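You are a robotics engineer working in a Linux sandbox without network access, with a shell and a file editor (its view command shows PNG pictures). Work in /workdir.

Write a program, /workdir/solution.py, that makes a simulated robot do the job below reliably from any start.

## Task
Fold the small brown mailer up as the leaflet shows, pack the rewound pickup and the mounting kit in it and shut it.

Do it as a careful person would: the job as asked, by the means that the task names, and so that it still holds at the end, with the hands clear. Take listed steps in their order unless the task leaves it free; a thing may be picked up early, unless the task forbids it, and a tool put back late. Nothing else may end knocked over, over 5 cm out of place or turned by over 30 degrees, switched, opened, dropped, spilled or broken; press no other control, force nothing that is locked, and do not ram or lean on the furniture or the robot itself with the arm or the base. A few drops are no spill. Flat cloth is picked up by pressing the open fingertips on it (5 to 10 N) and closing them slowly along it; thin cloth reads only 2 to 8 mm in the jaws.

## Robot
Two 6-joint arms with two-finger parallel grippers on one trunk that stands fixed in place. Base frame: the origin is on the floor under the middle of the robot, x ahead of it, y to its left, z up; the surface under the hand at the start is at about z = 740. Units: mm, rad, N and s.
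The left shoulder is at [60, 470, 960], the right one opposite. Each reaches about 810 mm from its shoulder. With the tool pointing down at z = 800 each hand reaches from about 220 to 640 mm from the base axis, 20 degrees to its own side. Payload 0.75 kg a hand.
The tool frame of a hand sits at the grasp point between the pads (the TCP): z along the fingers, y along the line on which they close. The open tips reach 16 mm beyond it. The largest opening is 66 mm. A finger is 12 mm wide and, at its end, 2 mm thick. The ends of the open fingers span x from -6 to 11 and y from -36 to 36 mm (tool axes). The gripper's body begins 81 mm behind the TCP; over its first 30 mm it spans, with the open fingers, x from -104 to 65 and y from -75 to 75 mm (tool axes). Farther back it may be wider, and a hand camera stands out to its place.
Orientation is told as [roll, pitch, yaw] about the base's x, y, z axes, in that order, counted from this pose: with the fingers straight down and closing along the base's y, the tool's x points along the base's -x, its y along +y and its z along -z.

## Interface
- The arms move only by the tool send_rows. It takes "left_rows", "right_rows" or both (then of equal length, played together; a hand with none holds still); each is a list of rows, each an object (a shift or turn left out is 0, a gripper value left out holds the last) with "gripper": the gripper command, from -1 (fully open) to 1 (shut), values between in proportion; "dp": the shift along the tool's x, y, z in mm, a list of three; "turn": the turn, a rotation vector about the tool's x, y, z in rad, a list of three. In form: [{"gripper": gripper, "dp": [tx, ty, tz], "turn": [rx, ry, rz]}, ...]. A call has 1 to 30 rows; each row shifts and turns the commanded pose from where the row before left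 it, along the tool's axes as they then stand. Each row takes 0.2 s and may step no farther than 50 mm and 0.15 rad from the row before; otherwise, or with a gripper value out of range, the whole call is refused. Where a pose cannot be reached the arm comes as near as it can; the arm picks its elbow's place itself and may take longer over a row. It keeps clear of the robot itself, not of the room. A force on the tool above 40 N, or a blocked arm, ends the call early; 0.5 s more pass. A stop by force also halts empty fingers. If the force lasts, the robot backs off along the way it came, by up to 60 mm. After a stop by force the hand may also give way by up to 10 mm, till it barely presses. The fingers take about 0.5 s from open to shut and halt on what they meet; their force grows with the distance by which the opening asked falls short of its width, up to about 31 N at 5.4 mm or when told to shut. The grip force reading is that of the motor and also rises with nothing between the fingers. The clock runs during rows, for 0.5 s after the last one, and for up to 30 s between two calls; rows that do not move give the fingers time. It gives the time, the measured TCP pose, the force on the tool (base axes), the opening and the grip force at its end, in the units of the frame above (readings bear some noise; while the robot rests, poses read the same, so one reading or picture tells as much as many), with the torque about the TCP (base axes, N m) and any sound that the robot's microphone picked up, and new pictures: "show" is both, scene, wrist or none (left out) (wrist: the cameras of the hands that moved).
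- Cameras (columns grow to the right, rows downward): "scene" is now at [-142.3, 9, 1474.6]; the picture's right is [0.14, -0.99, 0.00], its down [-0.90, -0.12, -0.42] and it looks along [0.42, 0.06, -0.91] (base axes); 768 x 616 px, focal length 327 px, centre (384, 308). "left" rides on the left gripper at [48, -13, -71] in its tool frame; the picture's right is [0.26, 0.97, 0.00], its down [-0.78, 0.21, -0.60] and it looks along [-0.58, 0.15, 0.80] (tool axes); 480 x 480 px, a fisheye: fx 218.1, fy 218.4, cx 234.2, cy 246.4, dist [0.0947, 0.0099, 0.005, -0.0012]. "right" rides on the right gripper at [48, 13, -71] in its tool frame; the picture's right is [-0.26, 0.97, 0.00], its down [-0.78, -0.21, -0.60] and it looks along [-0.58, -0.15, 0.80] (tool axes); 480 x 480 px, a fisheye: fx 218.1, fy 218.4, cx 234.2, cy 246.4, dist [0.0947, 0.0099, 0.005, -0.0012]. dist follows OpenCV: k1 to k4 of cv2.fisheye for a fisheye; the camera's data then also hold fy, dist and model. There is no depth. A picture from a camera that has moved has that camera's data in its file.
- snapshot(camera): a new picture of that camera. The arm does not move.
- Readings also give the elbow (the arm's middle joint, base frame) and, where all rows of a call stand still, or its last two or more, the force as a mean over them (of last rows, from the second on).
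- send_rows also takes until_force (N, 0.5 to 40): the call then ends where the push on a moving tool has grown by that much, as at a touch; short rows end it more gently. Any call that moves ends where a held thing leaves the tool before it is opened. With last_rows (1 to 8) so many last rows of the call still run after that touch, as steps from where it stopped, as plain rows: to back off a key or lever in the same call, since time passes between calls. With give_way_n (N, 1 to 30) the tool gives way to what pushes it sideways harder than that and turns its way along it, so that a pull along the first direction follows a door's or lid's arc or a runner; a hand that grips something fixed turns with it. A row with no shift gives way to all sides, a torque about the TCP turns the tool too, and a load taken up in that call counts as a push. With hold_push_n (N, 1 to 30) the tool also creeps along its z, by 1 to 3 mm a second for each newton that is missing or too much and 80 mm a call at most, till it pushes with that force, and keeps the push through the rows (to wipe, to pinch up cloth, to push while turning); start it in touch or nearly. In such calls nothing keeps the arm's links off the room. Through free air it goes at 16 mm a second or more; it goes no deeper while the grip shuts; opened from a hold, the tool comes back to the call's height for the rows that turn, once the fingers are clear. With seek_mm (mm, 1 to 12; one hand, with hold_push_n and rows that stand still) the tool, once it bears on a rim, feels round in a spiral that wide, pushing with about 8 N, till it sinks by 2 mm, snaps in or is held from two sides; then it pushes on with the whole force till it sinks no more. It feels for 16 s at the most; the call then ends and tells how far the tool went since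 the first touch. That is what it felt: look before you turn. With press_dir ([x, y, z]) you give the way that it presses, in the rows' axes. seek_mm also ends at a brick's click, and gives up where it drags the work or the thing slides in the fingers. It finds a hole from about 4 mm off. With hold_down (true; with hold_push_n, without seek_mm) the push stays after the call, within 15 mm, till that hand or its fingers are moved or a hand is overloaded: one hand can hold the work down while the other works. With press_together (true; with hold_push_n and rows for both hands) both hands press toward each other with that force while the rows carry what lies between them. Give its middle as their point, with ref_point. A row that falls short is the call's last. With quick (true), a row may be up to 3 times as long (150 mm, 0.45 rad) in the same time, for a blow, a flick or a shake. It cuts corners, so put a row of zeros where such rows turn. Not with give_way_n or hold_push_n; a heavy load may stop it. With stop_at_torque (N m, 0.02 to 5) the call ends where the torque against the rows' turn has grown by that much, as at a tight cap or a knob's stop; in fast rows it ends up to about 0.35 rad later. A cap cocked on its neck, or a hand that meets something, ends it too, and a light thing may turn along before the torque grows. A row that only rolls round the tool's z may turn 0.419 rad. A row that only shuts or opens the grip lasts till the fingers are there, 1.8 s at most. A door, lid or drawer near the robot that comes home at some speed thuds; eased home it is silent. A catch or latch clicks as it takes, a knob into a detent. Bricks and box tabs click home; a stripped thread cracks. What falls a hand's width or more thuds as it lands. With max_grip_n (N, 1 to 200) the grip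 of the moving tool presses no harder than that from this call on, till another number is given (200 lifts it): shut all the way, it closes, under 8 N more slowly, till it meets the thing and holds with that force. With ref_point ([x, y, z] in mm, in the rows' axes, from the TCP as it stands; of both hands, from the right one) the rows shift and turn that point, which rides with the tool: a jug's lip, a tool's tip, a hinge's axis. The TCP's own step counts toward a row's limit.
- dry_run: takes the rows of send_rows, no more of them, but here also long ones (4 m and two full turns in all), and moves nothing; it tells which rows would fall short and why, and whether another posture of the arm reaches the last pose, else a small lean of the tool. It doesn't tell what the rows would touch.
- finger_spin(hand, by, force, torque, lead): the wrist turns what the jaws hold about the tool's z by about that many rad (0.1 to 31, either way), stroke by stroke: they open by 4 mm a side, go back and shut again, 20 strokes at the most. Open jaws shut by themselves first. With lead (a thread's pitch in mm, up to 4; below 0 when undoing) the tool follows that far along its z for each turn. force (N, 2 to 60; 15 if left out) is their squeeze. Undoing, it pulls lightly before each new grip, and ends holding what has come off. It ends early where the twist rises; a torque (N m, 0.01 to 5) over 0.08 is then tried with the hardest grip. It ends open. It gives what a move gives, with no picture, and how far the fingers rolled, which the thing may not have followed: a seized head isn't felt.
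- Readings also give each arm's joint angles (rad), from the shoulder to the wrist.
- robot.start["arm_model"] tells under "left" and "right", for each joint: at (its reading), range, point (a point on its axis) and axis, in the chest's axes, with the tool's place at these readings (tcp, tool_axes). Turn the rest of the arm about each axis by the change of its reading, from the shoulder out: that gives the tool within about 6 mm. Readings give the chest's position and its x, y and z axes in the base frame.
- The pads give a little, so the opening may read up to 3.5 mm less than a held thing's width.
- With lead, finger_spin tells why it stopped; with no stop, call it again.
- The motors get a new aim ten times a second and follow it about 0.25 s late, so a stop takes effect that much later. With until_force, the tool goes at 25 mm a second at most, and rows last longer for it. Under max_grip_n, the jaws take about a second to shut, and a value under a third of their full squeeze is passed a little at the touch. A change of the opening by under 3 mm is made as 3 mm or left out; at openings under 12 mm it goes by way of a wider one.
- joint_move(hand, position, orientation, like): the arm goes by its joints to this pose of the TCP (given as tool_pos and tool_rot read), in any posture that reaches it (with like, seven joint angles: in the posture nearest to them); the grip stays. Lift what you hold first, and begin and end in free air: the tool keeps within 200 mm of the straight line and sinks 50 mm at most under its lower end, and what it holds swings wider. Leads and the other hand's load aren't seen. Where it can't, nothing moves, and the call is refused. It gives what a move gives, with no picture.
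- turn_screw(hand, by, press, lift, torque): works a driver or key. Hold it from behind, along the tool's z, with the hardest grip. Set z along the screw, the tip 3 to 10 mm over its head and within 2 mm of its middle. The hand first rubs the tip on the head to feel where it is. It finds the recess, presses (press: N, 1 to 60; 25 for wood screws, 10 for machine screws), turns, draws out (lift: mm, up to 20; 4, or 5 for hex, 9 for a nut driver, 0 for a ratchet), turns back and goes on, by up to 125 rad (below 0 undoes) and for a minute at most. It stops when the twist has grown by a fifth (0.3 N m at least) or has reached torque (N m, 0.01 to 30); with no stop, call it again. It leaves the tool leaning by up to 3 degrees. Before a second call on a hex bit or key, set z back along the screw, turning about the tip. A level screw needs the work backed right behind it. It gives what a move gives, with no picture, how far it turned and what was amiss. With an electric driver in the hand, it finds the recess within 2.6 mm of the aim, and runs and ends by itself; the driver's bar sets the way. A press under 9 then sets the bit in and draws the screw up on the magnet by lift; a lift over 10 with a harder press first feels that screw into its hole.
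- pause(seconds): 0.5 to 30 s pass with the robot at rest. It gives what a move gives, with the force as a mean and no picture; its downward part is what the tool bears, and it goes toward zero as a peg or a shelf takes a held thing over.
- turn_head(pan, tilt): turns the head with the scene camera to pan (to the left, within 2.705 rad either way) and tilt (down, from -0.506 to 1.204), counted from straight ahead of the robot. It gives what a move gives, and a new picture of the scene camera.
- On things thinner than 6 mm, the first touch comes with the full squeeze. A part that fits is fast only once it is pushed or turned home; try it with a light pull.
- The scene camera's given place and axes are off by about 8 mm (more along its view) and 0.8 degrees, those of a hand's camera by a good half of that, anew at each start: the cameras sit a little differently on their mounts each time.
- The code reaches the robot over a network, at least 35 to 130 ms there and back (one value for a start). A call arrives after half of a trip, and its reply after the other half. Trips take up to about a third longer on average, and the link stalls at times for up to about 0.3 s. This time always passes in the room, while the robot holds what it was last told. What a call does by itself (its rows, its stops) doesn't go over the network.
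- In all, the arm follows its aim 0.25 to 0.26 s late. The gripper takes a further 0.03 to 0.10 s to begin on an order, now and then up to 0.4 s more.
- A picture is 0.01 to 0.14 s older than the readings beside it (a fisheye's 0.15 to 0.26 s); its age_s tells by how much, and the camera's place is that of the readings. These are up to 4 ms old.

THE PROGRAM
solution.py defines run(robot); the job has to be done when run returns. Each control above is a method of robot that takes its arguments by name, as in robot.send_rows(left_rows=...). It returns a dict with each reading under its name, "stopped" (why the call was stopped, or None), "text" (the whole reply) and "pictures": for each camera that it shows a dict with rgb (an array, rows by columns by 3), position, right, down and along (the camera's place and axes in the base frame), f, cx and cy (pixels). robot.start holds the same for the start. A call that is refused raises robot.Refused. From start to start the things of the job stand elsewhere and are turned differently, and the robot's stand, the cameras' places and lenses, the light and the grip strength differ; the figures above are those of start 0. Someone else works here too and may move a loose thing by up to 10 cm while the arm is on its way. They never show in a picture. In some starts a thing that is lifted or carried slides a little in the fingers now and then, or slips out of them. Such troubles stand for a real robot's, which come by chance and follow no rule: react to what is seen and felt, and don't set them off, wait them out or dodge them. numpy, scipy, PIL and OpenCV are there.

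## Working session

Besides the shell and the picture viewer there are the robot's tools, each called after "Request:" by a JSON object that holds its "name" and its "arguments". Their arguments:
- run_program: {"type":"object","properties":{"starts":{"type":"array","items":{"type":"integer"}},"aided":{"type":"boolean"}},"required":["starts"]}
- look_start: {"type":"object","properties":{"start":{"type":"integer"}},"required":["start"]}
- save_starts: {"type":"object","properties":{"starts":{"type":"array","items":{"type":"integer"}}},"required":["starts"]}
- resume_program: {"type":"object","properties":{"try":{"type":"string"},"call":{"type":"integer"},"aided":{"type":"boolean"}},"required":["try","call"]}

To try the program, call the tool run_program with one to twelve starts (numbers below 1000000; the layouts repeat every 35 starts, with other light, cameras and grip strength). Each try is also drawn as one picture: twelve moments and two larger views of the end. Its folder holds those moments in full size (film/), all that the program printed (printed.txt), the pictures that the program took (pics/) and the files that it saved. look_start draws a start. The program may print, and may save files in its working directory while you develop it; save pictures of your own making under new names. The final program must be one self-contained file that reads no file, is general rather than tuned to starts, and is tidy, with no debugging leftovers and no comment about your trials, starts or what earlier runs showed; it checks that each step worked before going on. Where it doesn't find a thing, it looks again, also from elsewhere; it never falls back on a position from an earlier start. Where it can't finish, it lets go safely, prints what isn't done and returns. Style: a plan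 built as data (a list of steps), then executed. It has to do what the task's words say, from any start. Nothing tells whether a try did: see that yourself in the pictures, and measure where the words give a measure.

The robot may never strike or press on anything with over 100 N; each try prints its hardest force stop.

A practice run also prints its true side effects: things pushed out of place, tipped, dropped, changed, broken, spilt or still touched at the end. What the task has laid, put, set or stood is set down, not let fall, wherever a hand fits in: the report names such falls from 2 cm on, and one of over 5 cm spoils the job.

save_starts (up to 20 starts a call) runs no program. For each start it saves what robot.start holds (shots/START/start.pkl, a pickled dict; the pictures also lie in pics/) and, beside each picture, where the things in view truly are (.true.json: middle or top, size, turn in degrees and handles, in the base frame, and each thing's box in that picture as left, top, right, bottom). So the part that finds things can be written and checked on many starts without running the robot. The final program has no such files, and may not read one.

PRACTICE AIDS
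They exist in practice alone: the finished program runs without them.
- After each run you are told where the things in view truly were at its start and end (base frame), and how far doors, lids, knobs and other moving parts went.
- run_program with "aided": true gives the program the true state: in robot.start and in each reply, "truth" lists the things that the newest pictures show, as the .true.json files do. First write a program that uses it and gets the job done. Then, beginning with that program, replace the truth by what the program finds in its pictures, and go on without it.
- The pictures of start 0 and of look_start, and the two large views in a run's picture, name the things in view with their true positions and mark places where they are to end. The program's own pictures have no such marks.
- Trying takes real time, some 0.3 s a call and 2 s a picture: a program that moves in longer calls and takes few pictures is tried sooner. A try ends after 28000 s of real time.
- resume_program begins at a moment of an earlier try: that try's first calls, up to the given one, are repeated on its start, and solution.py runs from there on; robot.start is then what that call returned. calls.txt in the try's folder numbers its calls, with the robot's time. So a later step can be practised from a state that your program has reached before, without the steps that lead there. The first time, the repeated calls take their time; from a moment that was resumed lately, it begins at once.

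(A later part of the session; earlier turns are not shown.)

```bash
cd /workdir && ls && wc -l f/*.py && grep -E '^(XX|!!.*force|-- END)' runs/071_*/out.txt | cut -c1-260
```

```text
__pycache__
an1.py
an2.py
an3.py
an4.py
an5.py
dev.py
dry
e1.py
e2.py
e3.py
ed.py
f
f057
f059
f063
f066
f068
f069
f071
fd.py
feas.py
fits.pkl
fits2.pkl
flatfit.py
geo.py
mk
o
pics
pics.py
rp.py
rs.py
runs
sc.py
sh_
shots
side.py
solution.py
src
start0
t1.py
t10.py
t11.py
t12.py
t13.py
t14.py
t15.py
t16.py
t17.py
t18.py
t19.py
t2.py
t20.py
t21.py
t22.py
t23.py
t3.py
t4.py
t5.py
t6.py
t7.py
t8.py
t8o.py
t9.py
tr.py
v
  256 f/arm.py
   26 f/body.py
   31 f/cam.py
  158 f/dev.py
  100 f/job.py
  126 f/kin.py
   37 f/model.py
   72 f/plan.py
  881 f/skills.py
  305 f/track.py
 1992 total
runs/071_start82/out.txt:XX 635 the tuck flap didn't stay bent
runs/071_start82/out.txt:-- END 736 t 1304.8 kit -27 8 11 0 kup 20 8 11 0
runs/071_start87/out.txt:XX 496 the side wall is stuck
runs/071_start87/out.txt:XX 529 the side wall is stuck
runs/071_start87/out.txt:XX 564 the side wall is stuck
runs/071_start87/out.txt:XX GAVE UP
runs/071_start89/out.txt:XX 535 the kit slipped out
runs/071_start89/out.txt:XX 619 the tuck flap didn't stay bent
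runs/071_start89/out.txt:-- END 712 t 1244.2 kit -23 8 11 0 kup 28 7 11 0
runs/071_start90/out.txt:-- END 695 t 1216.1 kit -25 12 11 0 kup 27 8 11 0
runs/071_start91/out.txt:-- END 682 t 1258.0 kit -22 7 11 0 kup 23 8 11 0
runs/071_start92/out.txt:XX 612 the lid didn't stay shut
runs/071_start92/out.txt:-- END 672 t 1208.0 kit -19 7 11 0 kup 34 7 11 0
runs/071_start93/out.txt:!! 558 grasp:22 stopped in row 1 (right hand): the force on the tool passed its limit at 40 N (the readings are from after the stop); th []
runs/071_start93/out.txt:XX 558 a move was stopped: stopped in row 1 (right hand): the force on the tool passed its limit at 40 N (the readings are from after the stop); the commanded pose is now the measured one
runs/071_start93/out.txt:-- END 698 t 1225.8 kit -23 4 11 0 kup 30 5 11 0
runs/071_start94/out.txt:-- END 691 t 1194.5 kit -24 9 11 0 kup 23 8 11 0
runs/071_start95/out.txt:XX 538 the pickup slipped out
runs/071_start95/out.txt:XX 562 the pickup wasn't found
runs/071_start95/out.txt:XX 584 the pickup wasn't found
runs/071_start95/out.txt:XX GAVE UP
runs/071_start96/out.txt:-- END 658 t 1176.7 kit -24 7 11 0 kup 26 5 11 0
runs/071_start97/out.txt:-- END 633 t 1154.5 kit -21 7 11 0 kup 30 8 11 0
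runs/071_start98/out.txt:-- END 667 t 1174.2 kit -23 7 11 0 kup 29 7 11 0
```

```bash
cd /workdir && cat f/skills.py
```

```text
OUT, BACK, UP = EX, EY, EZ
OTHER = {"left": "right", "right": "left"}
SQUARE = -math.pi / 2
STATION_Y = 18.0
CLEAR_OF_BOARD_Y = 45.0
BOARD_ASIDE_Y = -345.0
SET_TIME = 10.0
SIDE_PARTS = (" outer", " top", " inner")


def cos(degrees):
    return math.cos(math.radians(degrees))


def sin(degrees):
    return math.sin(math.radians(degrees))


def lean(out=0.0, back=0.0):
    """The fingers' direction when the hand leans outward and toward the lid by these angles."""
    a = math.hypot(out, back) + 1e-9
    return -vec(out / a * sin(a), back / a * sin(a), cos(a))


def own(job, hand, v):
    """A direction told in the mailer's frame, with X toward the hand's own side."""
    return job.box[:3, :3] @ (np.asarray(v, float) * vec(-SIDE[hand], 1, 1))


def put(job, hand, point, z, x, finger=None, opening=0.0):
    """The tool's pose with its tip, or that of the finger on one side, at a point told as for own()."""
    R = aim(own(job, hand, z), own(job, hand, x))
    tip = TIP if finger is None else TIP + EY * np.sign(R[:, 1] @ own(job, hand, finger)) * opening / 2
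    return at(R, job.box[:3, 3] + own(job, hand, point), tip)


def drawn_back(T, distance):
    return moved(T, -T[:3, 2] * distance)


def parking(hand):
    return at(aim(-EZ, -EY * SIDE[hand]), (330, 480 * SIDE[hand], 930))


def park(job, hand):
    let_go(job, hand)
    if gap(job.arms[hand].goal, parking(hand))[0] > 45:
        job.travel(hand, parking(hand), grip=-1)


def ready(job, hand, x):
    """Brings a hand beside the mailer, rolled for what comes next, where its camera sees that side."""
    let_go(job, hand)
    T = put(job, hand, (190, -10, 120), lean(20), x)
    if max(np.divide(gap(job.arms[hand].goal, T), (15, 0.1))) > 1:
        job.travel(hand, T)


def inspect(job, hand, x, shift=3.0):
    ready(job, hand, x)
    job.look(hand, shift=shift)


def overview(job, hand, x, y):
    """Brings a hand to where its camera sees a place on the table from above."""
    R = aim(vec(0, -0.3 * SIDE[hand], -1), EY * SIDE[hand])
    job.travel(hand, at(R, (np.clip(x, 330, 440), np.clip(y * SIDE[hand] + 120, 100, 480) * SIDE[hand], 900)), grip=-1)


def find(job, name, centre, reach, floor=0.0):
    """Looks for a thing with the scene camera, and then with the right hand's."""
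    for camera in ("scene", "right"):
        if camera == "right":
            overview(job, camera, *centre[:2])
        place, fit = job.spot(job.shoot(camera)[0], name, centre, reach, floor=floor)
        if fit > THINGS[name].enough:
            job.places[name] = place
            return place
    raise Setback("the %s wasn't found" % name)


def survey(job):
    for hand in SIDE:
        job.sync(hand, parking(hand))
    cameras = ["left", "scene"] if job.attempt else ["scene"]
    if job.attempt:
        overview(job, "left", 380, 100 * job.attempt)
    shots, fresh = job.shoot(*cameras), job.tracker.state()
    job.tracker.hunt(shots[0], (380, 150, SQUARE), 260, 1.2)
    if job.tracker.update(shots, tries=6) < 0.5:
        job.tracker.restore(fresh)
        raise Setback("the flat mailer wasn't found")
    find(job, "board", (400, -170, 0), 230)
    job.note_clutter(shots[-1])


def viewpoint(job, hand, R, shot):
    """The place from which a hand, turned this way, sees most of the blank from near by."""
    arm, rim = job.arms[hand], apply(job.box, RIM_POINT[~RIM_CREASE][::5])
    far_limit = job.room_ahead(100, 300) - 55

    def worth(T):
        corners = apply(T, hull_corners(hand))
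        if corners[:, 0].max() > far_limit or corners[:, 2].min() < TABLE + 60 or not arm.can_take(T, 55):
            return 0.0
        points = apply(inv(T @ arm.mount), rim)
        uv = shot.pixels(points)
        return np.sum((shot.within(uv) & (uv[:, 1] < 225)) / np.maximum(np.linalg.norm(points, axis=1), 200))

    poses = [at(R, (x, y * SIDE[hand], z)) for x, y, z in lattice((380, 140, 850), (90, 200, 25), (30, 40, 25))]
    best = max(poses, key=worth)
    return best if worth(best) > 0.04 else None


def calibrate(job, hand):
    """Learns where the arm truly is from its camera's views of the flat blank."""
    views = [(15, 0, OUT), (30, -20, OUT), (45, 5, -BACK), (5, 15, -BACK),
             (45, 0, -OUT), (40, -10, BACK), (5, -20, BACK)]
    park(job, OTHER[hand])
    job.look()
    mirror, lens = rot(EZ, SQUARE) @ np.diag([-SIDE[hand], 1, 1]), View(job.robot.start["pictures"][hand])
    tracker, before, good = job.tracker, job.tracker.state(), 0
    for out, back, x in views[job.attempt:] + views[:job.attempt]:
        T = viewpoint(job, hand, aim(mirror @ lean(out, back), mirror @ x), lens)
        if T is None:
            continue
        job.travel(hand, T, grip=-1)
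        guess, shots = tracker.state(), job.shoot(hand)
        if tracker.update(shots, tries=10 if good < 2 else 2) > 0.55:
            good += 1
        else:
            tracker.restore(guess)
            job.look()
    if good < 4:
        tracker.restore(before)
        raise Setback("the %s camera's views don't fit the mailer" % hand)


def slide(job, hand, A, B, top):
    """Presses the open fingertips on something flat and draws it from A to B, poses at the table's level."""
    job.follow(hand, [moved(A, EZ * (top + 15))], step=15)
    job.follow(hand, [moved(A, EZ * top)], step=5)
    stops = [A] + line(A, moved(B, unit(B[:3, 3] - A[:3, 3]) * 6), 70, 0.5)
    for stretch in zip(stops, stops[1:]):
        touch = job.arms[hand].now()[2, 3] - A[2, 3]
        job.follow(hand, [moved(T, EZ * (touch - 2)) for T in stretch], step=10, push=-EZ * 9)
    job.follow(hand, [moved(B, EZ * (top + 70))], step=25)


def free_spot(job, R):
    """The point near the board's middle where the open fingertips have most room between the goods."""
    board = on_table(*job.places["board"])

    def room(point):
        tips, rooms = point + np.outer((-34, 34), R[:, 1]), [18.0]
        for name in ("kit", "pickup"):
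            if name in job.places:
                local = np.abs(apply(inv(on_table(*job.places[name])), tips))[:, :2]
                size = vec(THINGS[name].length + 10, THINGS[name].width) / 2
                rooms.append(np.linalg.norm(np.maximum(local - size, 0), axis=1).min())
        return min(rooms) - 0.1 * np.linalg.norm(point - board[:3, 3])

    return max((apply(board, (0, y, 0)) for y in range(-60, 61, 3)), key=room)


def shift_board(job, goal, within):
    arm = job.arms["right"]
    for _ in range(4):
        park(job, "right")
        way = np.subtract(goal[:2], job.places["board"][:2]) / 2
        place = find(job, "board", job.places["board"] + (*way, 0), np.abs(way) + 130)
        turn = 0.0 if len(goal) < 3 else wrap(2 * (goal[2] - place[2])) / 2
        if math.dist(place[:2], goal[:2]) < within and abs(turn) < 0.2:
            return
        job.places = {"board": place}
        for name in {"kit", "pickup"} - job.packed:
            find(job, name, place, 170, floor=THINGS["board"].height)
        carry = on_table(*goal[:2], place[2] + turn) @ inv(on_table(*place))
        axes = [aim(vec(-0.1, 0.2, -1), on_table(*place)[:3, 1] * s) for s in (1, -1)]
        choices = [at(R, free_spot(job, R)) for R in axes]
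        choices = [A for A in choices if arm.can_take(A, 15) and arm.can_take(carry @ A, 15)]
        need(choices, "the board is out of reach")
        A = min(choices, key=lambda A: abs(arm.joints(A)[5]))
        job.travel("right", moved(A, EZ * 55), grip=-1)
        job.board_home = place if job.board_home is None else job.board_home
        slide(job, "right", A, carry @ A, THINGS["board"].height)
    raise Setback("the board didn't go where it should")


def set_board_aside(job):
    shift_board(job, (min(400.0, job.room_ahead(BOARD_ASIDE_Y, 100) - 110), BOARD_ASIDE_Y), 20)


def station_x(job, flat):
    """How far out to work: as far as the front wall needs, but with the flat lid short of what stands there."""
    room = job.room_ahead(STATION_Y, 120)
    wanted = np.clip(room - 315, 385, 398)
    return np.clip(room - 278, 305, wanted) if flat else wanted


def station(job, flat=False):
    """Drags the unfinished mailer to where both hands can work on it."""
    goal = on_table(station_x(job, flat), STATION_Y, SQUARE)

    def press(hand, M, pin, height):
        R = aim(vec(0, -0.55 * SIDE[hand], -1), -EY * SIDE[hand])
        return at(R, apply(M, (-SIDE[hand] * pin[0], pin[1], height)))

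    def reachable_pin(hand):
        pins = [(103, 80)] * flat + [(140, 0), (175, 0)]
        return next((pin for pin in pins if job.arms[hand].can_take(press(hand, job.box, pin, 2))), None)

    for tries in range(6):
        distance, turn = gap(job.box, goal)
        if distance < 8 + 2 * tries and turn < 0.04 + 0.01 * tries:
            return
        for hand in SIDE:
            let_go(job, hand)
        pins = {hand: reachable_pin(hand) for hand in SIDE}
        P = lambda hand, M, height: press(hand, M, pins[hand], height)
        if all(pins.values()):
            for hand in SIDE:
                if gap(job.arms[OTHER[hand]].goal, P(hand, job.box, 30))[0] < 190:
                    park(job, OTHER[hand])
                job.travel(hand, P(hand, job.box, 30), grip=1)
            if job.look(*SIDE) > 12:
                continue
            job.trace({hand: line(job.arms[hand].goal, P(hand, job.box, 2), 6) for hand in SIDE})
            path = line(job.box, moved(goal, unit(goal[:3, 3] - job.box[:3, 3]) * 7), 8, 0.04)
            job.trace({hand: [P(hand, M, 3) for M in path] for hand in SIDE}, -EZ * 6)
            job.trace({hand: line(job.arms[hand].goal, P(hand, goal, 50), 20) for hand in SIDE})
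            job.tracker.reset(PLACE, (*goal[:2, 3], SQUARE), (3, 3, 0.03))
            job.look(*SIDE, shift=9)
        else:
            hand = "left" if job.box[1, 3] > 0 else "right"
            park(job, OTHER[hand])
            A = at(aim(vec(0, -0.3 * SIDE[hand], -1), -EY * SIDE[hand]), apply(job.box, (0, 45 * flat, 0)))
            shift = goal[:3, 3] + EY * max(50 - 20 * tries, 0) * SIDE[hand] - job.box[:3, 3]
            job.travel(hand, moved(A, EZ * 90), grip=-1)
            slide(job, hand, A, moved(A, shift), CARD)
            job.tracker.x[:2] += shift[:2] * 0.9
            job.look(hand, shift=20)
    raise Setback("the mailer didn't go where it should")


def centre_blank(job):
    job.look()
    station(job, flat=True)


def push_ahead(job):
    """With a fingertip at each ear of the standing back wall, pushes the blank out till its front is in easy reach."""
    def P(hand, off):
        return put(job, hand, (100, 46 - 20 * sin(job.fold(hand + " back ear")) - off, 16), lean(45, -10), -BACK)

    if job.attempt:
        job.look()
    x = station_x(job, False)
    if job.box[0, 3] > x - 12:
        return
    for hand in SIDE:
        ready(job, hand, -BACK)
    job.look(*SIDE)
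    for hand in SIDE:
        job.travel(hand, drawn_back(P(hand, 12), 40), grip=1)
    job.trace({hand: line(job.arms[hand].goal, P(hand, 12), 12) for hand in SIDE})
    job.tracker.reset(PLACE, (x, job.box[1, 3], SQUARE), (5, 5, 0.03))
    for off, back in ((0, 0), (15, 0), (15, 70)):
        job.trace({hand: line(job.arms[hand].goal, drawn_back(P(hand, off), back), 8 + off) for hand in SIDE})
    job.look(*SIDE, shift=6)
    need(job.box[0, 3] > x - 15, "the blank didn't go ahead")


PRESS_SPOTS = {
    "base, back": (69, 15, 47, 60),
    "base, front": (69, -27, 47, 46),
    "base, middle": (69, 0, 49, 30),
    "flap": (134, 0, 44, 60),
}


def hold_down(job, spot, hand="right"):
    """Presses the mailer on the table with two fingertips set apart."""
    if job.holds.get(hand) == spot:
        return
    X, Y, out, opening = PRESS_SPOTS[spot]
    if hand in job.holds:
        let_go(job, hand, 15)
    else:
        ready(job, hand, OUT)
    low = 5.5 * sin(out)
    P = lambda height: put(job, hand, (X, Y, height + low), lean(out), OUT)
    job.travel(hand, drawn_back(P(10), 25), grip=jaws(opening))
    need(job.look(OTHER[hand]) < 15, "the mailer has moved")
    job.follow(hand, [P(10), P(2)], step=6)
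    job.holds[hand] = spot
    job.relax(hand, -EZ * 20)
    need(apply(job.arms[hand].now(), TIP)[2] < TABLE + 9 + low, "the hand didn't come down on the card")


def front_grip(job, hand):
    return put(job, hand, (38, -53, 48), lean(45), -OUT)


def slide_box(job, hand, x, y):
    """With the front wall in the jaws, sets the box square at a place and holds it down there."""
    distance, turn = gap(job.box, on_table(x, y, SQUARE))
    if distance > 14 or turn > 0.07:
        job.tracker.reset(PLACE, (x, y, SQUARE), (6, 6, 0.03))
        job.follow(hand, [front_grip(job, hand)], step=8)
    job.relax(hand, -EZ * 10)


def hold_front(job, hand, x, y=STATION_Y):
    if job.holds.get(hand) == "front wall":
        return
    inspect(job, hand, -OUT)
    job.travel(hand, moved(front_grip(job, hand), EZ * 40), grip=jaws(24))
    need(job.look(hand) < 12, "the mailer has moved")
    job.follow(hand, [front_grip(job, hand)], step=8)
    job.holds[hand] = "front wall"
    job.play({}, {hand: 1}, rest=3)
    slide_box(job, hand, x, y)


def backstop_path(job, hand):
    P = lambda off: put(job, hand, (24, 58 + off, 38), lean(52, 29), OUT)
    return [moved(P(0), own(job, hand, (170, -20, 70))), moved(P(20), own(job, hand, (70, 0, 20))), P(15), P(-1)]


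def let_go(job, hand, far=70.0):
    hold, arm = job.holds.pop(hand, None), job.arms[hand]
    if hold == "front wall":
        job.relax(hand)
        job.play({}, {hand: jaws(13)}, rest=1)
        job.follow(hand, [drawn_back(moved(arm.goal, EZ * up), back) for up, back in ((15, 15), (20, 100))], step=15)
    elif hold in THINGS:
        if holding(job, hold):
            job.follow(hand, [moved(arm.goal, EZ * (TABLE + 105 - arm.goal[2, 3]))], step=15)
            leave_box(job)
            job.travel(hand, moved(job.fetched_from, EZ * 80))
            job.follow(hand, [job.fetched_from], step=8)
        release(job, hold)
    elif hold == "back wall":
        job.follow(hand, backstop_path(job, hand)[-2::-1], step=15)
    elif hold:
        job.follow(hand, [drawn_back(moved(arm.goal, EZ * 10), back) for back in (0, far)], step=20)


def at_edge(job, hand, edge, x, offset, opening=66.0):
    """The tool's pose with the tip of the outer finger this far from a flat flap's edge."""
    return put(job, hand, vec(*edge, 0) + offset, lean(4), x, OUT, opening)


def view_flap(job, hand, edge, x):
    """Looks at a flap from close above, with the open fingers to both sides of it."""
    job.travel(hand, at_edge(job, hand, edge, x, UP * 25 + OUT * 5), grip=-1)
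    job.look(hand)


def scoop(job, hand, edge, radius, x):
    """The outer finger presses on a flap's cut edge and takes it up by friction; gives the angle it should keep."""
    arm, grip, press = job.arms[hand], 42, 11 + job.attempt
    P = lambda offset, opening=grip: at_edge(job, hand, edge, x, offset, opening)
    outward = lambda t: OUT * cos(t) + UP * sin(t)
    arc = lambda t, less: outward(t) * (radius - less) - OUT * radius
< truncated lines 369-515 >
...ront), -BACK, -OUT, opening)


def work_side(job, hand, waypoints):
    for waypoint in waypoints:
        job.follow(hand, [astride_side(job, hand, *waypoint)], step=5, grip=jaws(waypoint[-1]), ramp=True)
        need(gap(job.arms[hand].now(), job.arms[hand].goal)[0] < 17, "the side wall is stuck")


def lift_side(job, hand):
    """Bends up the last panel of a side, so that a finger gets under it."""
    edge = (205.7, -22)
    steady(job, hand)
    ready(job, hand, BACK)
    if hand == "left":
        hold_down(job, "base, middle")
    for _ in range(5):
        if side_folds(job, hand)[2] > 17:
            return
        view_flap(job, hand, edge, BACK)
        job.expect(hand + " top", 3, 5)
        job.expect(hand + " inner", scoop(job, hand, edge, 60, BACK), 14)
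        inspect(job, hand, BACK)
    raise Setback("the side flap didn't come up")


def crease_top(job, hand):
    """Raises the side with the shut fingers and presses their back on it, which sets the upper of its two folds."""
    P = lambda X, z, out: astride_side(job, hand, X, z, out, 0)
    outer, top, inner = side_folds(job, hand)
    if outer < 30:
        X = 89.2 + 59.1 * cos(outer) + 6.7 * cos(top) + 59 * cos(inner)
        z = max(59.1 * sin(outer) + 6.7 * sin(top) + 59 * sin(inner) - 23.5, 8)
        job.travel(hand, P(X + 30, z + 40, 40), grip=1)
        job.follow(hand, [P(X, z, 40)])
        way_up = [P(185, 13, 43), P(152, 19, 47), P(141, 42, 47)]
    else:
        job.travel(hand, P(175, 75, 47), grip=1)
        way_up = [P(150, 58, 47)]
    job.follow(hand, way_up + [P(119, 62, 47), P(100, 68, 50)], step=7)
    job.follow(hand, [P(84, 72, 56)], step=5)
    work_side(job, hand, [(X, z, 58, 0, 0) for X, z in ((76, 68), (68, 62), (64, 58))])
    job.relax(hand, own(job, hand, (-2, 0, -15)))
    more = np.clip((31 - np.linalg.norm(job.arms[hand].force)) / 1.5, 0, 12)
    job.relax(hand, own(job, hand, (-4, 0, -15 - more)))
    job.creased.add(hand)
    job.wait(SET_TIME)
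    job.follow(hand, [P(75, 72, 56), P(125, 80, 45)], step=8)


def seat_side(job, hand, standing):
    """Takes the side between the jaws, stands it up, closes it and strokes its inner panel down to the slot."""
    P = lambda *waypoint: astride_side(job, hand, *waypoint)
    way_in = [(92, 62, 35, 0, 40), (75, 66, 35, 6, 40), (62, 68, 32, 12, 38), (55, 62, 24, 20, 36),
              (53, 50, 14, 28, 36), (53, 35, 5, 31, 36), (53, 22, 0, 28, 36)][2 * standing:]
    job.travel(hand, drawn_back(P(*way_in[0]), 39), grip=jaws(40))
    work_side(job, hand, way_in)
    for squeeze, push in ((14, 23), (18, 27), (12, 27)):
        job.follow(hand, [P(70, 24, -3, 27, 17)], step=4, grip=jaws(17), ramp=True)
        job.follow(hand, [P(75, 17, -3, 27, 10)], step=2, grip=1, rest=3, max_grip_n=squeeze)
        if not job.clicks:
            job.relax(hand, -EZ * push)
        for _ in range(4):
            if not job.clicks:
                job.wait(2)
        job.relax(hand)
        job.play({}, {hand: jaws(17)}, rest=2, max_grip_n=200)
        if job.clicks:
            break
    job.follow(hand, [P(67, 22, 0, 27, 24), P(67, 80, 0, 27, 24)], step=10, grip=jaws(24))


def press_side(job, hand):
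    """Presses on top of the doubled wall, which drives its tab home."""
    P = lambda z: put(job, hand, (77.5, 0, z), lean(6, -20), OUT)
    job.travel(hand, P(85), grip=1)
    job.follow(hand, [P(70), P(59)], step=4)
    job.relax(hand, -EZ * 16)
    job.wait(1)
    job.follow(hand, [P(85)], step=10)


def view_side(job, hand):
    """Finds out how far a side is rolled; gives whether it stands."""
    parts = [hand + part for part in SIDE_PARTS]
    for part in parts:
        job.expect(part, 55, 32)
    ready(job, hand, -BACK)
    states = ((3, 3, 35), (5, 10, 58), (45, 10, 50), (50, 52, 40), (47, 35, 72), (90, 70, 108), (90, 83, 96))
    job.look(hand, shift=8, guesses=[dict(zip(parts, state)) for state in states])
    return job.fold(parts[0]) > 80


def roll_side(job, hand):
    """Raises a side, rolls it over the ears and locks it."""
    standing = False
    if job.attempt:
        standing = view_side(job, hand)
        lift_side(job, hand)
    else:
        job.clicks = 0
    if hand not in job.creased:
        crease_top(job, hand)
    if not job.clicks:
        seat_side(job, hand, standing)
    if not job.clicks and view_side(job, hand):
        press_side(job, hand)
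    need(job.clicks, "the side's tab didn't click into its slot")
    for part, angle in zip(SIDE_PARTS + (" back ear", " front ear"), (90, 83, 96, 90, 90)):
        job.expect(hand + part, angle, 1)
    inspect(job, hand, -BACK, shift=5)


def fold_wing(job, hand, x):
    """Sweeps a wing of the standing lid round, well past square."""
    wing = hand + " wing"

    def P(angle):
        along, behind = OUT * cos(angle) - BACK * sin(angle), OUT * sin(angle) + BACK * cos(angle)
        Y = 49.5 + 94 * cos(job.fold("back")) - 35 * sin(job.fold("lid"))
        hinge = vec(72, Y - 3 * cos(angle) * (angle > 10), 94)
        return put(job, hand, hinge + along * 31 + behind * (2.5 + 4.5 * abs(cos(angle))), lean(58), -BACK)

    ready(job, hand, -BACK)
    hold_front(job, OTHER[hand], x)
    job.look(hand, shift=5)
    for far in (160, 168):
        if job.fold(wing) > 72:
            return
        start = min(job.fold(wing), 55) - 30
        job.travel(hand, drawn_back(P(start), 60), grip=1)
        job.follow(hand, [P(start)], step=12)
        job.expect(wing, 60, 28)
        job.follow(hand, [P(angle) for angle in np.linspace(start, far, 14)[1:]], step=8)
        job.wait(SET_TIME)
        job.follow(hand, [P(angle) for angle in np.linspace(far, 75, 6)] + [drawn_back(P(75), 70)], step=15)
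        job.expect("lid", job.fold("lid"), 4)
        inspect(job, hand, -BACK)
    need(job.fold(wing) > 65, "the wing didn't stay in")


def holding(job, name):
    return abs(job.arms["right"].opening - THINGS[name].width) < 6


def release(job, name):
    job.holds.pop("right", None)
    job.play({}, {"right": jaws(THINGS[name].width + 9)}, rest=2, max_grip_n=200)
    job.follow("right", [moved(job.arms["right"].goal, EZ * 25)], step=12)


def lies_within(T, place, half):
    return (np.abs(apply(inv(T), (*place[:2], TABLE))[:2]) < half).all()


def floor_at(job, place):
    """The height of what a thing at this place lies on."""
    if lies_within(job.box, place, (80, 50)):
        return CARD
    return THINGS["board"].height * lies_within(on_table(*job.places["board"]), place, (65, 85))


def in_box(job, X, Y, z):
    """The right hand's pose for goods in the box: it leans to the front to get past the lid."""
    return put(job, "right", (X, Y, z), lean(0, -20), BACK)


def way_in(job, X):
    return [in_box(job, 130, -45, 90), in_box(job, X, -45, 88), in_box(job, X, 0, 86)]


def leave_box(job):
    """Takes the right hand, if it is in or over the box, up and out past the wing."""
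    T = job.arms["right"].goal
    X, Y, z = apply(inv(job.box) @ T, TIP)
    if abs(X) < 110 and abs(Y) < 70:
        job.follow("right", [moved(T, EZ * max(76 - z, 0))] + way_in(job, X)[1::-1], step=25)


def peer_into_box(job, name):
    """The thing's place in the box as the right hand sees it from above, or None."""
    place, fit = job.spot(job.shoot("right")[0], name, (*job.box[:2, 3], 0), (45, 70), floor=CARD)
    return place if fit > THINGS[name].enough else None


def grasp(job, name, place):
    """Takes a thing by its long sides, a little above the surface that the fingertips feel beside it."""
    hand, arm, thing, floor = "right", job.arms["right"], THINGS[name], floor_at(job, place)

    def grips(place):
        for s in (1, -1):
            along = on_table(*place)[:3, 0] * s
            yield at(aim(along * sin(20) - EZ * cos(20), along), (*place[:2], TABLE + floor))

    choices = [A for A in grips(place) if arm.can_take(A, 20)]
    need(choices, "the %s is out of reach" % name)
    A = max(choices, key=lambda A: A[:3, 0] @ vec(1, 0.3, 0))
    if floor != CARD:
        job.travel(hand, moved(A, EZ * 80), grip=jaws(thing.width + 26))
        place, fit = job.spot(job.shoot(hand)[0], name, place, 15, 0.2, floor)
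        need(fit > thing.enough, "the %s has moved" % name)
        A = min(grips(place), key=lambda B: gap(A, B)[1])
    job.follow(hand, [moved(A, EZ * 30), moved(A, EZ * 8)], step=8, grip=jaws(thing.width + 22))
    job.follow(hand, [moved(A, -EZ * 4)], step=3)
    touch = arm.now()[2, 3] - A[2, 3]
    need(touch < 13, "the fingers came down on the %s" % name)
    job.fetched_from = moved(A, EZ * (touch + thing.grip_height))
    job.follow(hand, [job.fetched_from], step=3)
    job.settle(hand, 1.5, 2)
    job.holds[hand] = name
    job.play({}, {hand: 1}, rest=5, max_grip_n=thing.grip_force)
    need(holding(job, name), "the jaws missed the %s" % name)


def carry(job, name, move, *details, **options):
    move("right", *details, **options)
    need(holding(job, name), "the %s slipped out" % name)


def pack(job, name, X):
    """Sets a thing down on the floor of the box, lengthwise from front to back."""
    hand, thing, place = "right", THINGS[name], None
    if job.holds.get("left") == "front wall":
        slide_box(job, "left", 385, 0)
    leave_box(job)
    ready(job, hand, -BACK)
    park(job, "left")
    job.look(hand, shift=5)
    way = way_in(job, X)
    if job.attempt:
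        job.travel(hand, way[0], grip=jaws(thing.width + 22))
        job.follow(hand, way[1:], step=25)
        place = peer_into_box(job, name)
        if place is None or name in job.packed:
            leave_box(job)
        if place is not None and name in job.packed:
            return
    job.packed.discard(name)
    if place is None:
        park(job, hand)
        grasp(job, name, find(job, name, (390, -200, 0), (170, 270), THINGS["board"].height))
        carry(job, name, job.follow, [moved(job.fetched_from, EZ * 75)], step=15)
        carry(job, name, job.travel, way[0])
        for T in way[1:]:
            carry(job, name, job.follow, [T], step=25)
    else:
        grasp(job, name, place)
    level = CARD + 2 + thing.grip_height
    carry(job, name, job.follow, [in_box(job, X, 4, level + 12)], step=10)
    carry(job, name, job.follow, [in_box(job, X, 4, level - 3)], step=4)
    release(job, name)
    job.packed.add(name)
    job.follow(hand, [in_box(job, X, -10, 76)], step=20)
    place = peer_into_box(job, name)
    leave_box(job)
    need(place is not None, "the %s doesn't lie in the box" % name)


def fold_tuck(job, x):
    """Pinches the tuck flap from the side, bends it square and brings the lid part of the way down."""
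    hand = "left"

    def P(lid, tuck, deep=9):
        way = lambda angle: vec(0, cos(job.fold("back") + angle), sin(job.fold("back") + angle))
        point = vec(66 - deep, 51.5, 1.5) + way(0) * 58.9 + way(lid) * 99.7 + way(lid + tuck) * 27
        return put(job, hand, point, way(lid + tuck) * sin(10) - OUT * cos(10), way(lid + tuck))

    if job.attempt:
        ready(job, hand, -BACK)
        hold_front(job, "right", x)
        job.look(hand, shift=5)
    lid, tuck = job.fold("lid"), job.fold("tuck")
    if tuck > 40:
        return
    job.travel(hand, P(lid, tuck, -60), grip=jaws(30))
    job.follow(hand, [P(lid, tuck)], step=10)
    job.settle(hand)
    job.play({}, {hand: 1}, rest=3)
    job.expect("lid", 18, 12)
    job.expect("tuck", 35, 20)
    job.follow(hand, [P(lid + (15 - lid) * t, tuck + (90 - tuck) * t) for t in np.linspace(0.09, 1, 11)], step=8)
    let_go(job, "right")
    job.follow(hand, [P(angle, 90) for angle in np.linspace(20, 50, 7)], step=6)
    job.wait(4)
    job.follow(hand, [P(angle, 25 + 1.3 * angle) for angle in np.linspace(46, 26, 4)], step=8)
    job.play({}, {hand: jaws(16)}, rest=1)
    job.follow(hand, [P(26, 59, -50)], step=12)
    ready(job, "right", -OUT)
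    job.look(*SIDE, shift=6)
    need(job.fold("tuck") > 35, "the tuck flap didn't stay bent")


def view_lid(job, *hands):
    """Finds out how far the lid is down; gives whether it is shut."""
    job.expect("lid", 65, 28)
    job.expect("tuck", 80, 22)
    job.look(*hands, shift=8, guesses=[{"lid": lid, "tuck": tuck} for lid, tuck in ((91, 88), (70, 103), (30, 55))])
    return job.fold("lid") > 86


def shut_lid(job):
    """With one hand behind the box, the other cages the lid's front corner and steers the flap inside."""
    hand, hinge, cage = "left", vec(-26, 51, 60.4), 41
    along, normal = lambda t: vec(0, -sin(t), cos(t)), lambda t: vec(0, cos(t), sin(t))

    def P(Y, z, lid):
        tip = vec(hinge[0], Y, z)
        tilt = next((t for t in range(60) if (tip + normal(t) * cage - hinge) @ normal(lid) > 0), 60)
        return put(job, hand, tip, lean(max(8, 18 - tilt / 2), -tilt), OUT, -BACK, cage)

    Q = lambda Y, z: put(job, hand, (hinge[0], Y, z), lean(12, -8), OUT, BACK, 60)
    ready(job, "right", -OUT)
    if job.attempt:
        ready(job, hand, OUT)
        if view_lid(job, *SIDE):
            return
    path = backstop_path(job, "right")
    job.travel("right", path[0], grip=1)
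    job.holds["right"] = "back wall"
    job.follow("right", path[1:], step=15)
    job.look(hand, shift=4)
    lid = job.fold("lid") + job.fold("back") - 88
    _, Y, z = hinge + along(lid) * 99.7 + along(lid + job.fold("tuck")) * 32
    job.travel(hand, moved(P(Y, z + 25, lid), own(job, hand, OUT) * 130), grip=jaws(cage))
    job.follow(hand, [P(Y, z + 25, lid)], step=35)
    job.expect("lid", 55, 18)
    job.expect("tuck", 72, 10)
    steering = ((-39, 123, 39), (-38, 106, 44), (-33, 96, 48), (-34, 83, 57), (-36, 75, 67), (-50, 71, 76))
    for waypoint in [(Y, z, lid)] + [waypoint for waypoint in steering if waypoint[1] < z]:
        job.follow(hand, [P(*waypoint)], step=4)
    job.follow(hand, [Q(-16, 71)], step=2, grip=jaws(60), ramp=True)
    job.follow(hand, [Q(-17, 60)], step=4)
    job.relax(hand, -EZ * 12)
    job.wait(SET_TIME)
    job.follow(hand, [Q(-17, 130)], step=12)
    ready(job, hand, OUT)
    ready(job, "right", OUT)
    need(view_lid(job, *SIDE), "the lid didn't stay shut")


def clear_boards_place(job):
    """Pushes the shut box to the left, out of the board's way."""
    hand = "right"
    for _ in range(3):
        short = job.board_home[1] + 205 - job.box[1, 3]
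        if short < 5:
            return
        park(job, "left")
        P = lambda X, z: put(job, hand, (X, 0, z), lean(35), -OUT)
        job.travel(hand, P(115, 70), grip=jaws(60))
        job.follow(hand, [P(100, 25)], step=15)
        job.follow(hand, [P(80 - short, 25)], step=10)
        job.follow(hand, [P(100 - short, 30), P(160 - short, 110)], step=25)
        job.tracker.x[:2] += own(job, hand, -OUT * (short + 5))[:2]
        job.look(hand, shift=12)


def put_board_back(job):
    shift_board(job, job.board_home, 18)


def stand_clear(job):
    if job.attempt:
        shut_lid(job)
    for hand in SIDE:
        park(job, hand)
    need(view_lid(job), "the lid has come open")
```

```bash
cd /workdir && sed -n 365,520p f/skills.py
```

```text
    arm, grip, press = job.arms[hand], 42, 11 + job.attempt
    P = lambda offset, opening=grip: at_edge(job, hand, edge, x, offset, opening)
    outward = lambda t: OUT * cos(t) + UP * sin(t)
    arc = lambda t, less: outward(t) * (radius - less) - OUT * radius
    job.follow(hand, [P(UP * height + OUT * 5, 66) for height in (10, -2)], step=4)
    job.relax(hand, -EZ * 4)
    job.play({}, {hand: jaws(grip)}, rest=1)
    ground = apply(arm.now(), TIP)[2] - apply(P(vec(0, 0, 0)), TIP)[2]
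    job.follow(hand, [P(arc(0, press) + UP * min(ground - 1, 2))], step=6)
    lifted = angle = 0.0
    while angle < 75:
        lifted += min(3 + lifted / 6, 10)
        angle = math.degrees(lifted / radius)
        job.follow(hand, [P(arc(angle, np.interp(angle, [20, 70], [press, press / 2])))], step=4)
        if angle < 30 and (arm.now()[:3, 3] - arm.goal[:3, 3]) @ own(job, hand, outward(angle)) < 1.3:
            break
    job.follow(hand, [P(arc(angle, -12)), P(arc(angle, -12) + UP * 15)], step=8)
    return max(0.45 * (angle - 11), 0)


def lift_ear(job, wall):
    """Bends up the left ear of a wall, so that the jaws get round it."""
    hand, ear, edge = "left", "left %s ear" % wall, (126, 76 if wall == "back" else -76)
    above = lambda: at_edge(job, hand, edge, -BACK, UP * 65 + OUT * 5)
    if job.attempt:
        job.look()
    station(job, flat=wall == "back")
    if job.fold(wall) > 15:
        return
    ready(job, hand, -BACK)
    hold_down(job, "base, " + wall)
    if job.attempt:
        job.expect(ear, 15, 14)
    for _ in range(6):
        view_flap(job, hand, edge, -BACK)
        if job.fold(ear) > 22:
            job.follow(hand, [above()], step=20)
            return ready(job, hand, -BACK)
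        job.expect(ear, scoop(job, hand, edge, 46, -BACK), 14)
        job.follow(hand, [above()], step=15, grip=-1)
    raise Setback("the ear didn't come up")


def raise_wall(job, wall):
    """Takes a wall by its ear and folds it far over, so that it stands when it springs back."""
    hand, ear, s = "left", "left %s ear" % wall, 1 if wall == "back" else -1

    def P(angle, deep=11):
        along, out = vec(0, s * cos(angle), sin(angle)), -lean(47)
        across = unit(out - along * (along @ out))
        return put(job, hand, vec(80, s * 51.5, 1.5) + across * 35 + along * 27 - out * deep, -out, along)

    if job.attempt:
        inspect(job, hand, -BACK, shift=8)
    if job.fold(wall) > 62:
        return
    if job.attempt:
        lift_ear(job, wall)
    hold_down(job, "flap")
    start = max(job.fold(wall), 0)
    job.travel(hand, moved(P(start, -35), EZ * 10), grip=jaws(42))
    job.follow(hand, [P(start, -22), P(start, -7)], step=8)
    job.follow(hand, [P(start)], step=4, grip=jaws(24 + start / 3), ramp=True)
    job.play({}, {hand: 1}, rest=3)
    for name, angle, spread in ((wall, 45, 20), (ear, 15, 14), ("right %s ear" % wall, 0, 8)):
        job.expect(name, angle, spread)
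    job.follow(hand, [P(angle) for angle in np.arange(start + 5, 179, 7.5)], step=6)
    job.wait(SET_TIME)
    job.follow(hand, [P(angle) for angle in np.linspace(170, 88, 7)], step=6)
    job.play({}, {hand: jaws(30)}, rest=1)
    job.follow(hand, [P(88, -60)], step=20)
    job.expect(wall, 60, 28)
    inspect(job, hand, -BACK, shift=6)
    need(job.fold(wall) > 62, "the wall didn't stay up")


def steady(job, hand):
    """The other hand holds the mailer for work on this hand's side."""
    if hand == "right":
        let_go(job, "right")
        hold_front(job, "left", station_x(job, False), CLEAR_OF_BOARD_Y)
    elif "right" not in job.holds:
        job.look()
        if job.fold("left outer") < 12:
            station(job)
        elif math.dist(job.box[:2, 3], (station_x(job, False), STATION_Y)) > 25:
            hold_front(job, "right", station_x(job, False))
            let_go(job, "right")
        ready(job, "left", BACK - OUT)
        hold_down(job, "flap")


def fold_ear(job, hand, wall):
    """Sweeps a standing wall's ear in, well past square."""
    s, ear = 1 if wall == "back" else -1, "%s %s ear" % (hand, wall)
    facing = "%s %s ear" % (hand, "front" if wall == "back" else "back")

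    def P(angle):
        t = job.fold(wall) + np.interp(angle, [10, 50, 110, 140], [0, 5, 5, -2])
        up, inward = vec(0, s * cos(t), sin(t)), vec(0, -s * sin(t), cos(t))
        along, behind = OUT * cos(angle) + inward * sin(angle), OUT * sin(angle) - inward * cos(angle)
        point = vec(80, s * 51.5, 1.5) + up * 13 + along * 35 + behind * (2.5 + 4.5 * abs(cos(angle)))
        return put(job, hand, point, lean(45, -np.interp(angle, [30, 130], [0, 17]) * (s > 0)), BACK)

    steady(job, hand)
    inspect(job, hand, BACK - OUT)
    for far in (146, 156, 164):
        if job.fold(ear) > 68:
            return
        start = min(job.fold(ear), 60) - 28
        job.travel(hand, drawn_back(P(start), 50), grip=1)
        job.follow(hand, [P(start)], step=12)
        job.expect(ear, 60, 28)
        job.expect(facing, job.fold(facing), 4 + job.fold(facing) / 12)
        job.follow(hand, [P(angle) for angle in np.linspace(start, far, 14)[1:]], step=8)
        job.wait(SET_TIME)
        job.follow(hand, [drawn_back(P(far), 120)], step=12)
        inspect(job, hand, BACK - OUT)
    need(job.fold(ear) > 60, "the ear didn't stay in")


def square_wall(job, wall):
    """Nudges a wall that has sprung back until it stands nearly upright."""
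    hand = "left"

    def P(angle, off):
        if wall == "front":
            return put(job, hand, (66, -51.5 - 42 * cos(angle) - off, 42), lean(45, -5), BACK)
        return put(job, hand, (104, 51.5 + 112 * cos(angle) + off, 112), lean(45), BACK)

    steady(job, hand)
    for far in (95, 99, 104) if wall == "back" else (98, 104, 111):
        start = job.fold(wall)
        if start > 84.5:
            return
        job.travel(hand, drawn_back(P(start, 23), 50), grip=1)
        job.follow(hand, [P(start, 23), P(far, 7)], step=8)
        job.expect(wall, 85, 6)
        job.wait(3)
        job.follow(hand, [P(90, 23), drawn_back(P(90, 23), 50)], step=12)
        inspect(job, hand, BACK - OUT)
    need(job.fold(wall) > 80, "the wall doesn't stand upright")


def side_folds(job, hand):
    return np.cumsum([job.fold(hand + part) for part in SIDE_PARTS])


def astride_side(job, hand, X, z, out, front, opening=0.0):
    """The tool's pose with the tip of the inner finger at (X, z)."""
    return put(job, hand, (X, front / 8, z), lean(out, -front), -BACK, -OUT, opening)


def work_side(job, hand, waypoints):
    for waypoint in waypoints:
        job.follow(hand, [astride_side(job, hand, *waypoint)], step=5, grip=jaws(waypoint[-1]), ramp=True)
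```

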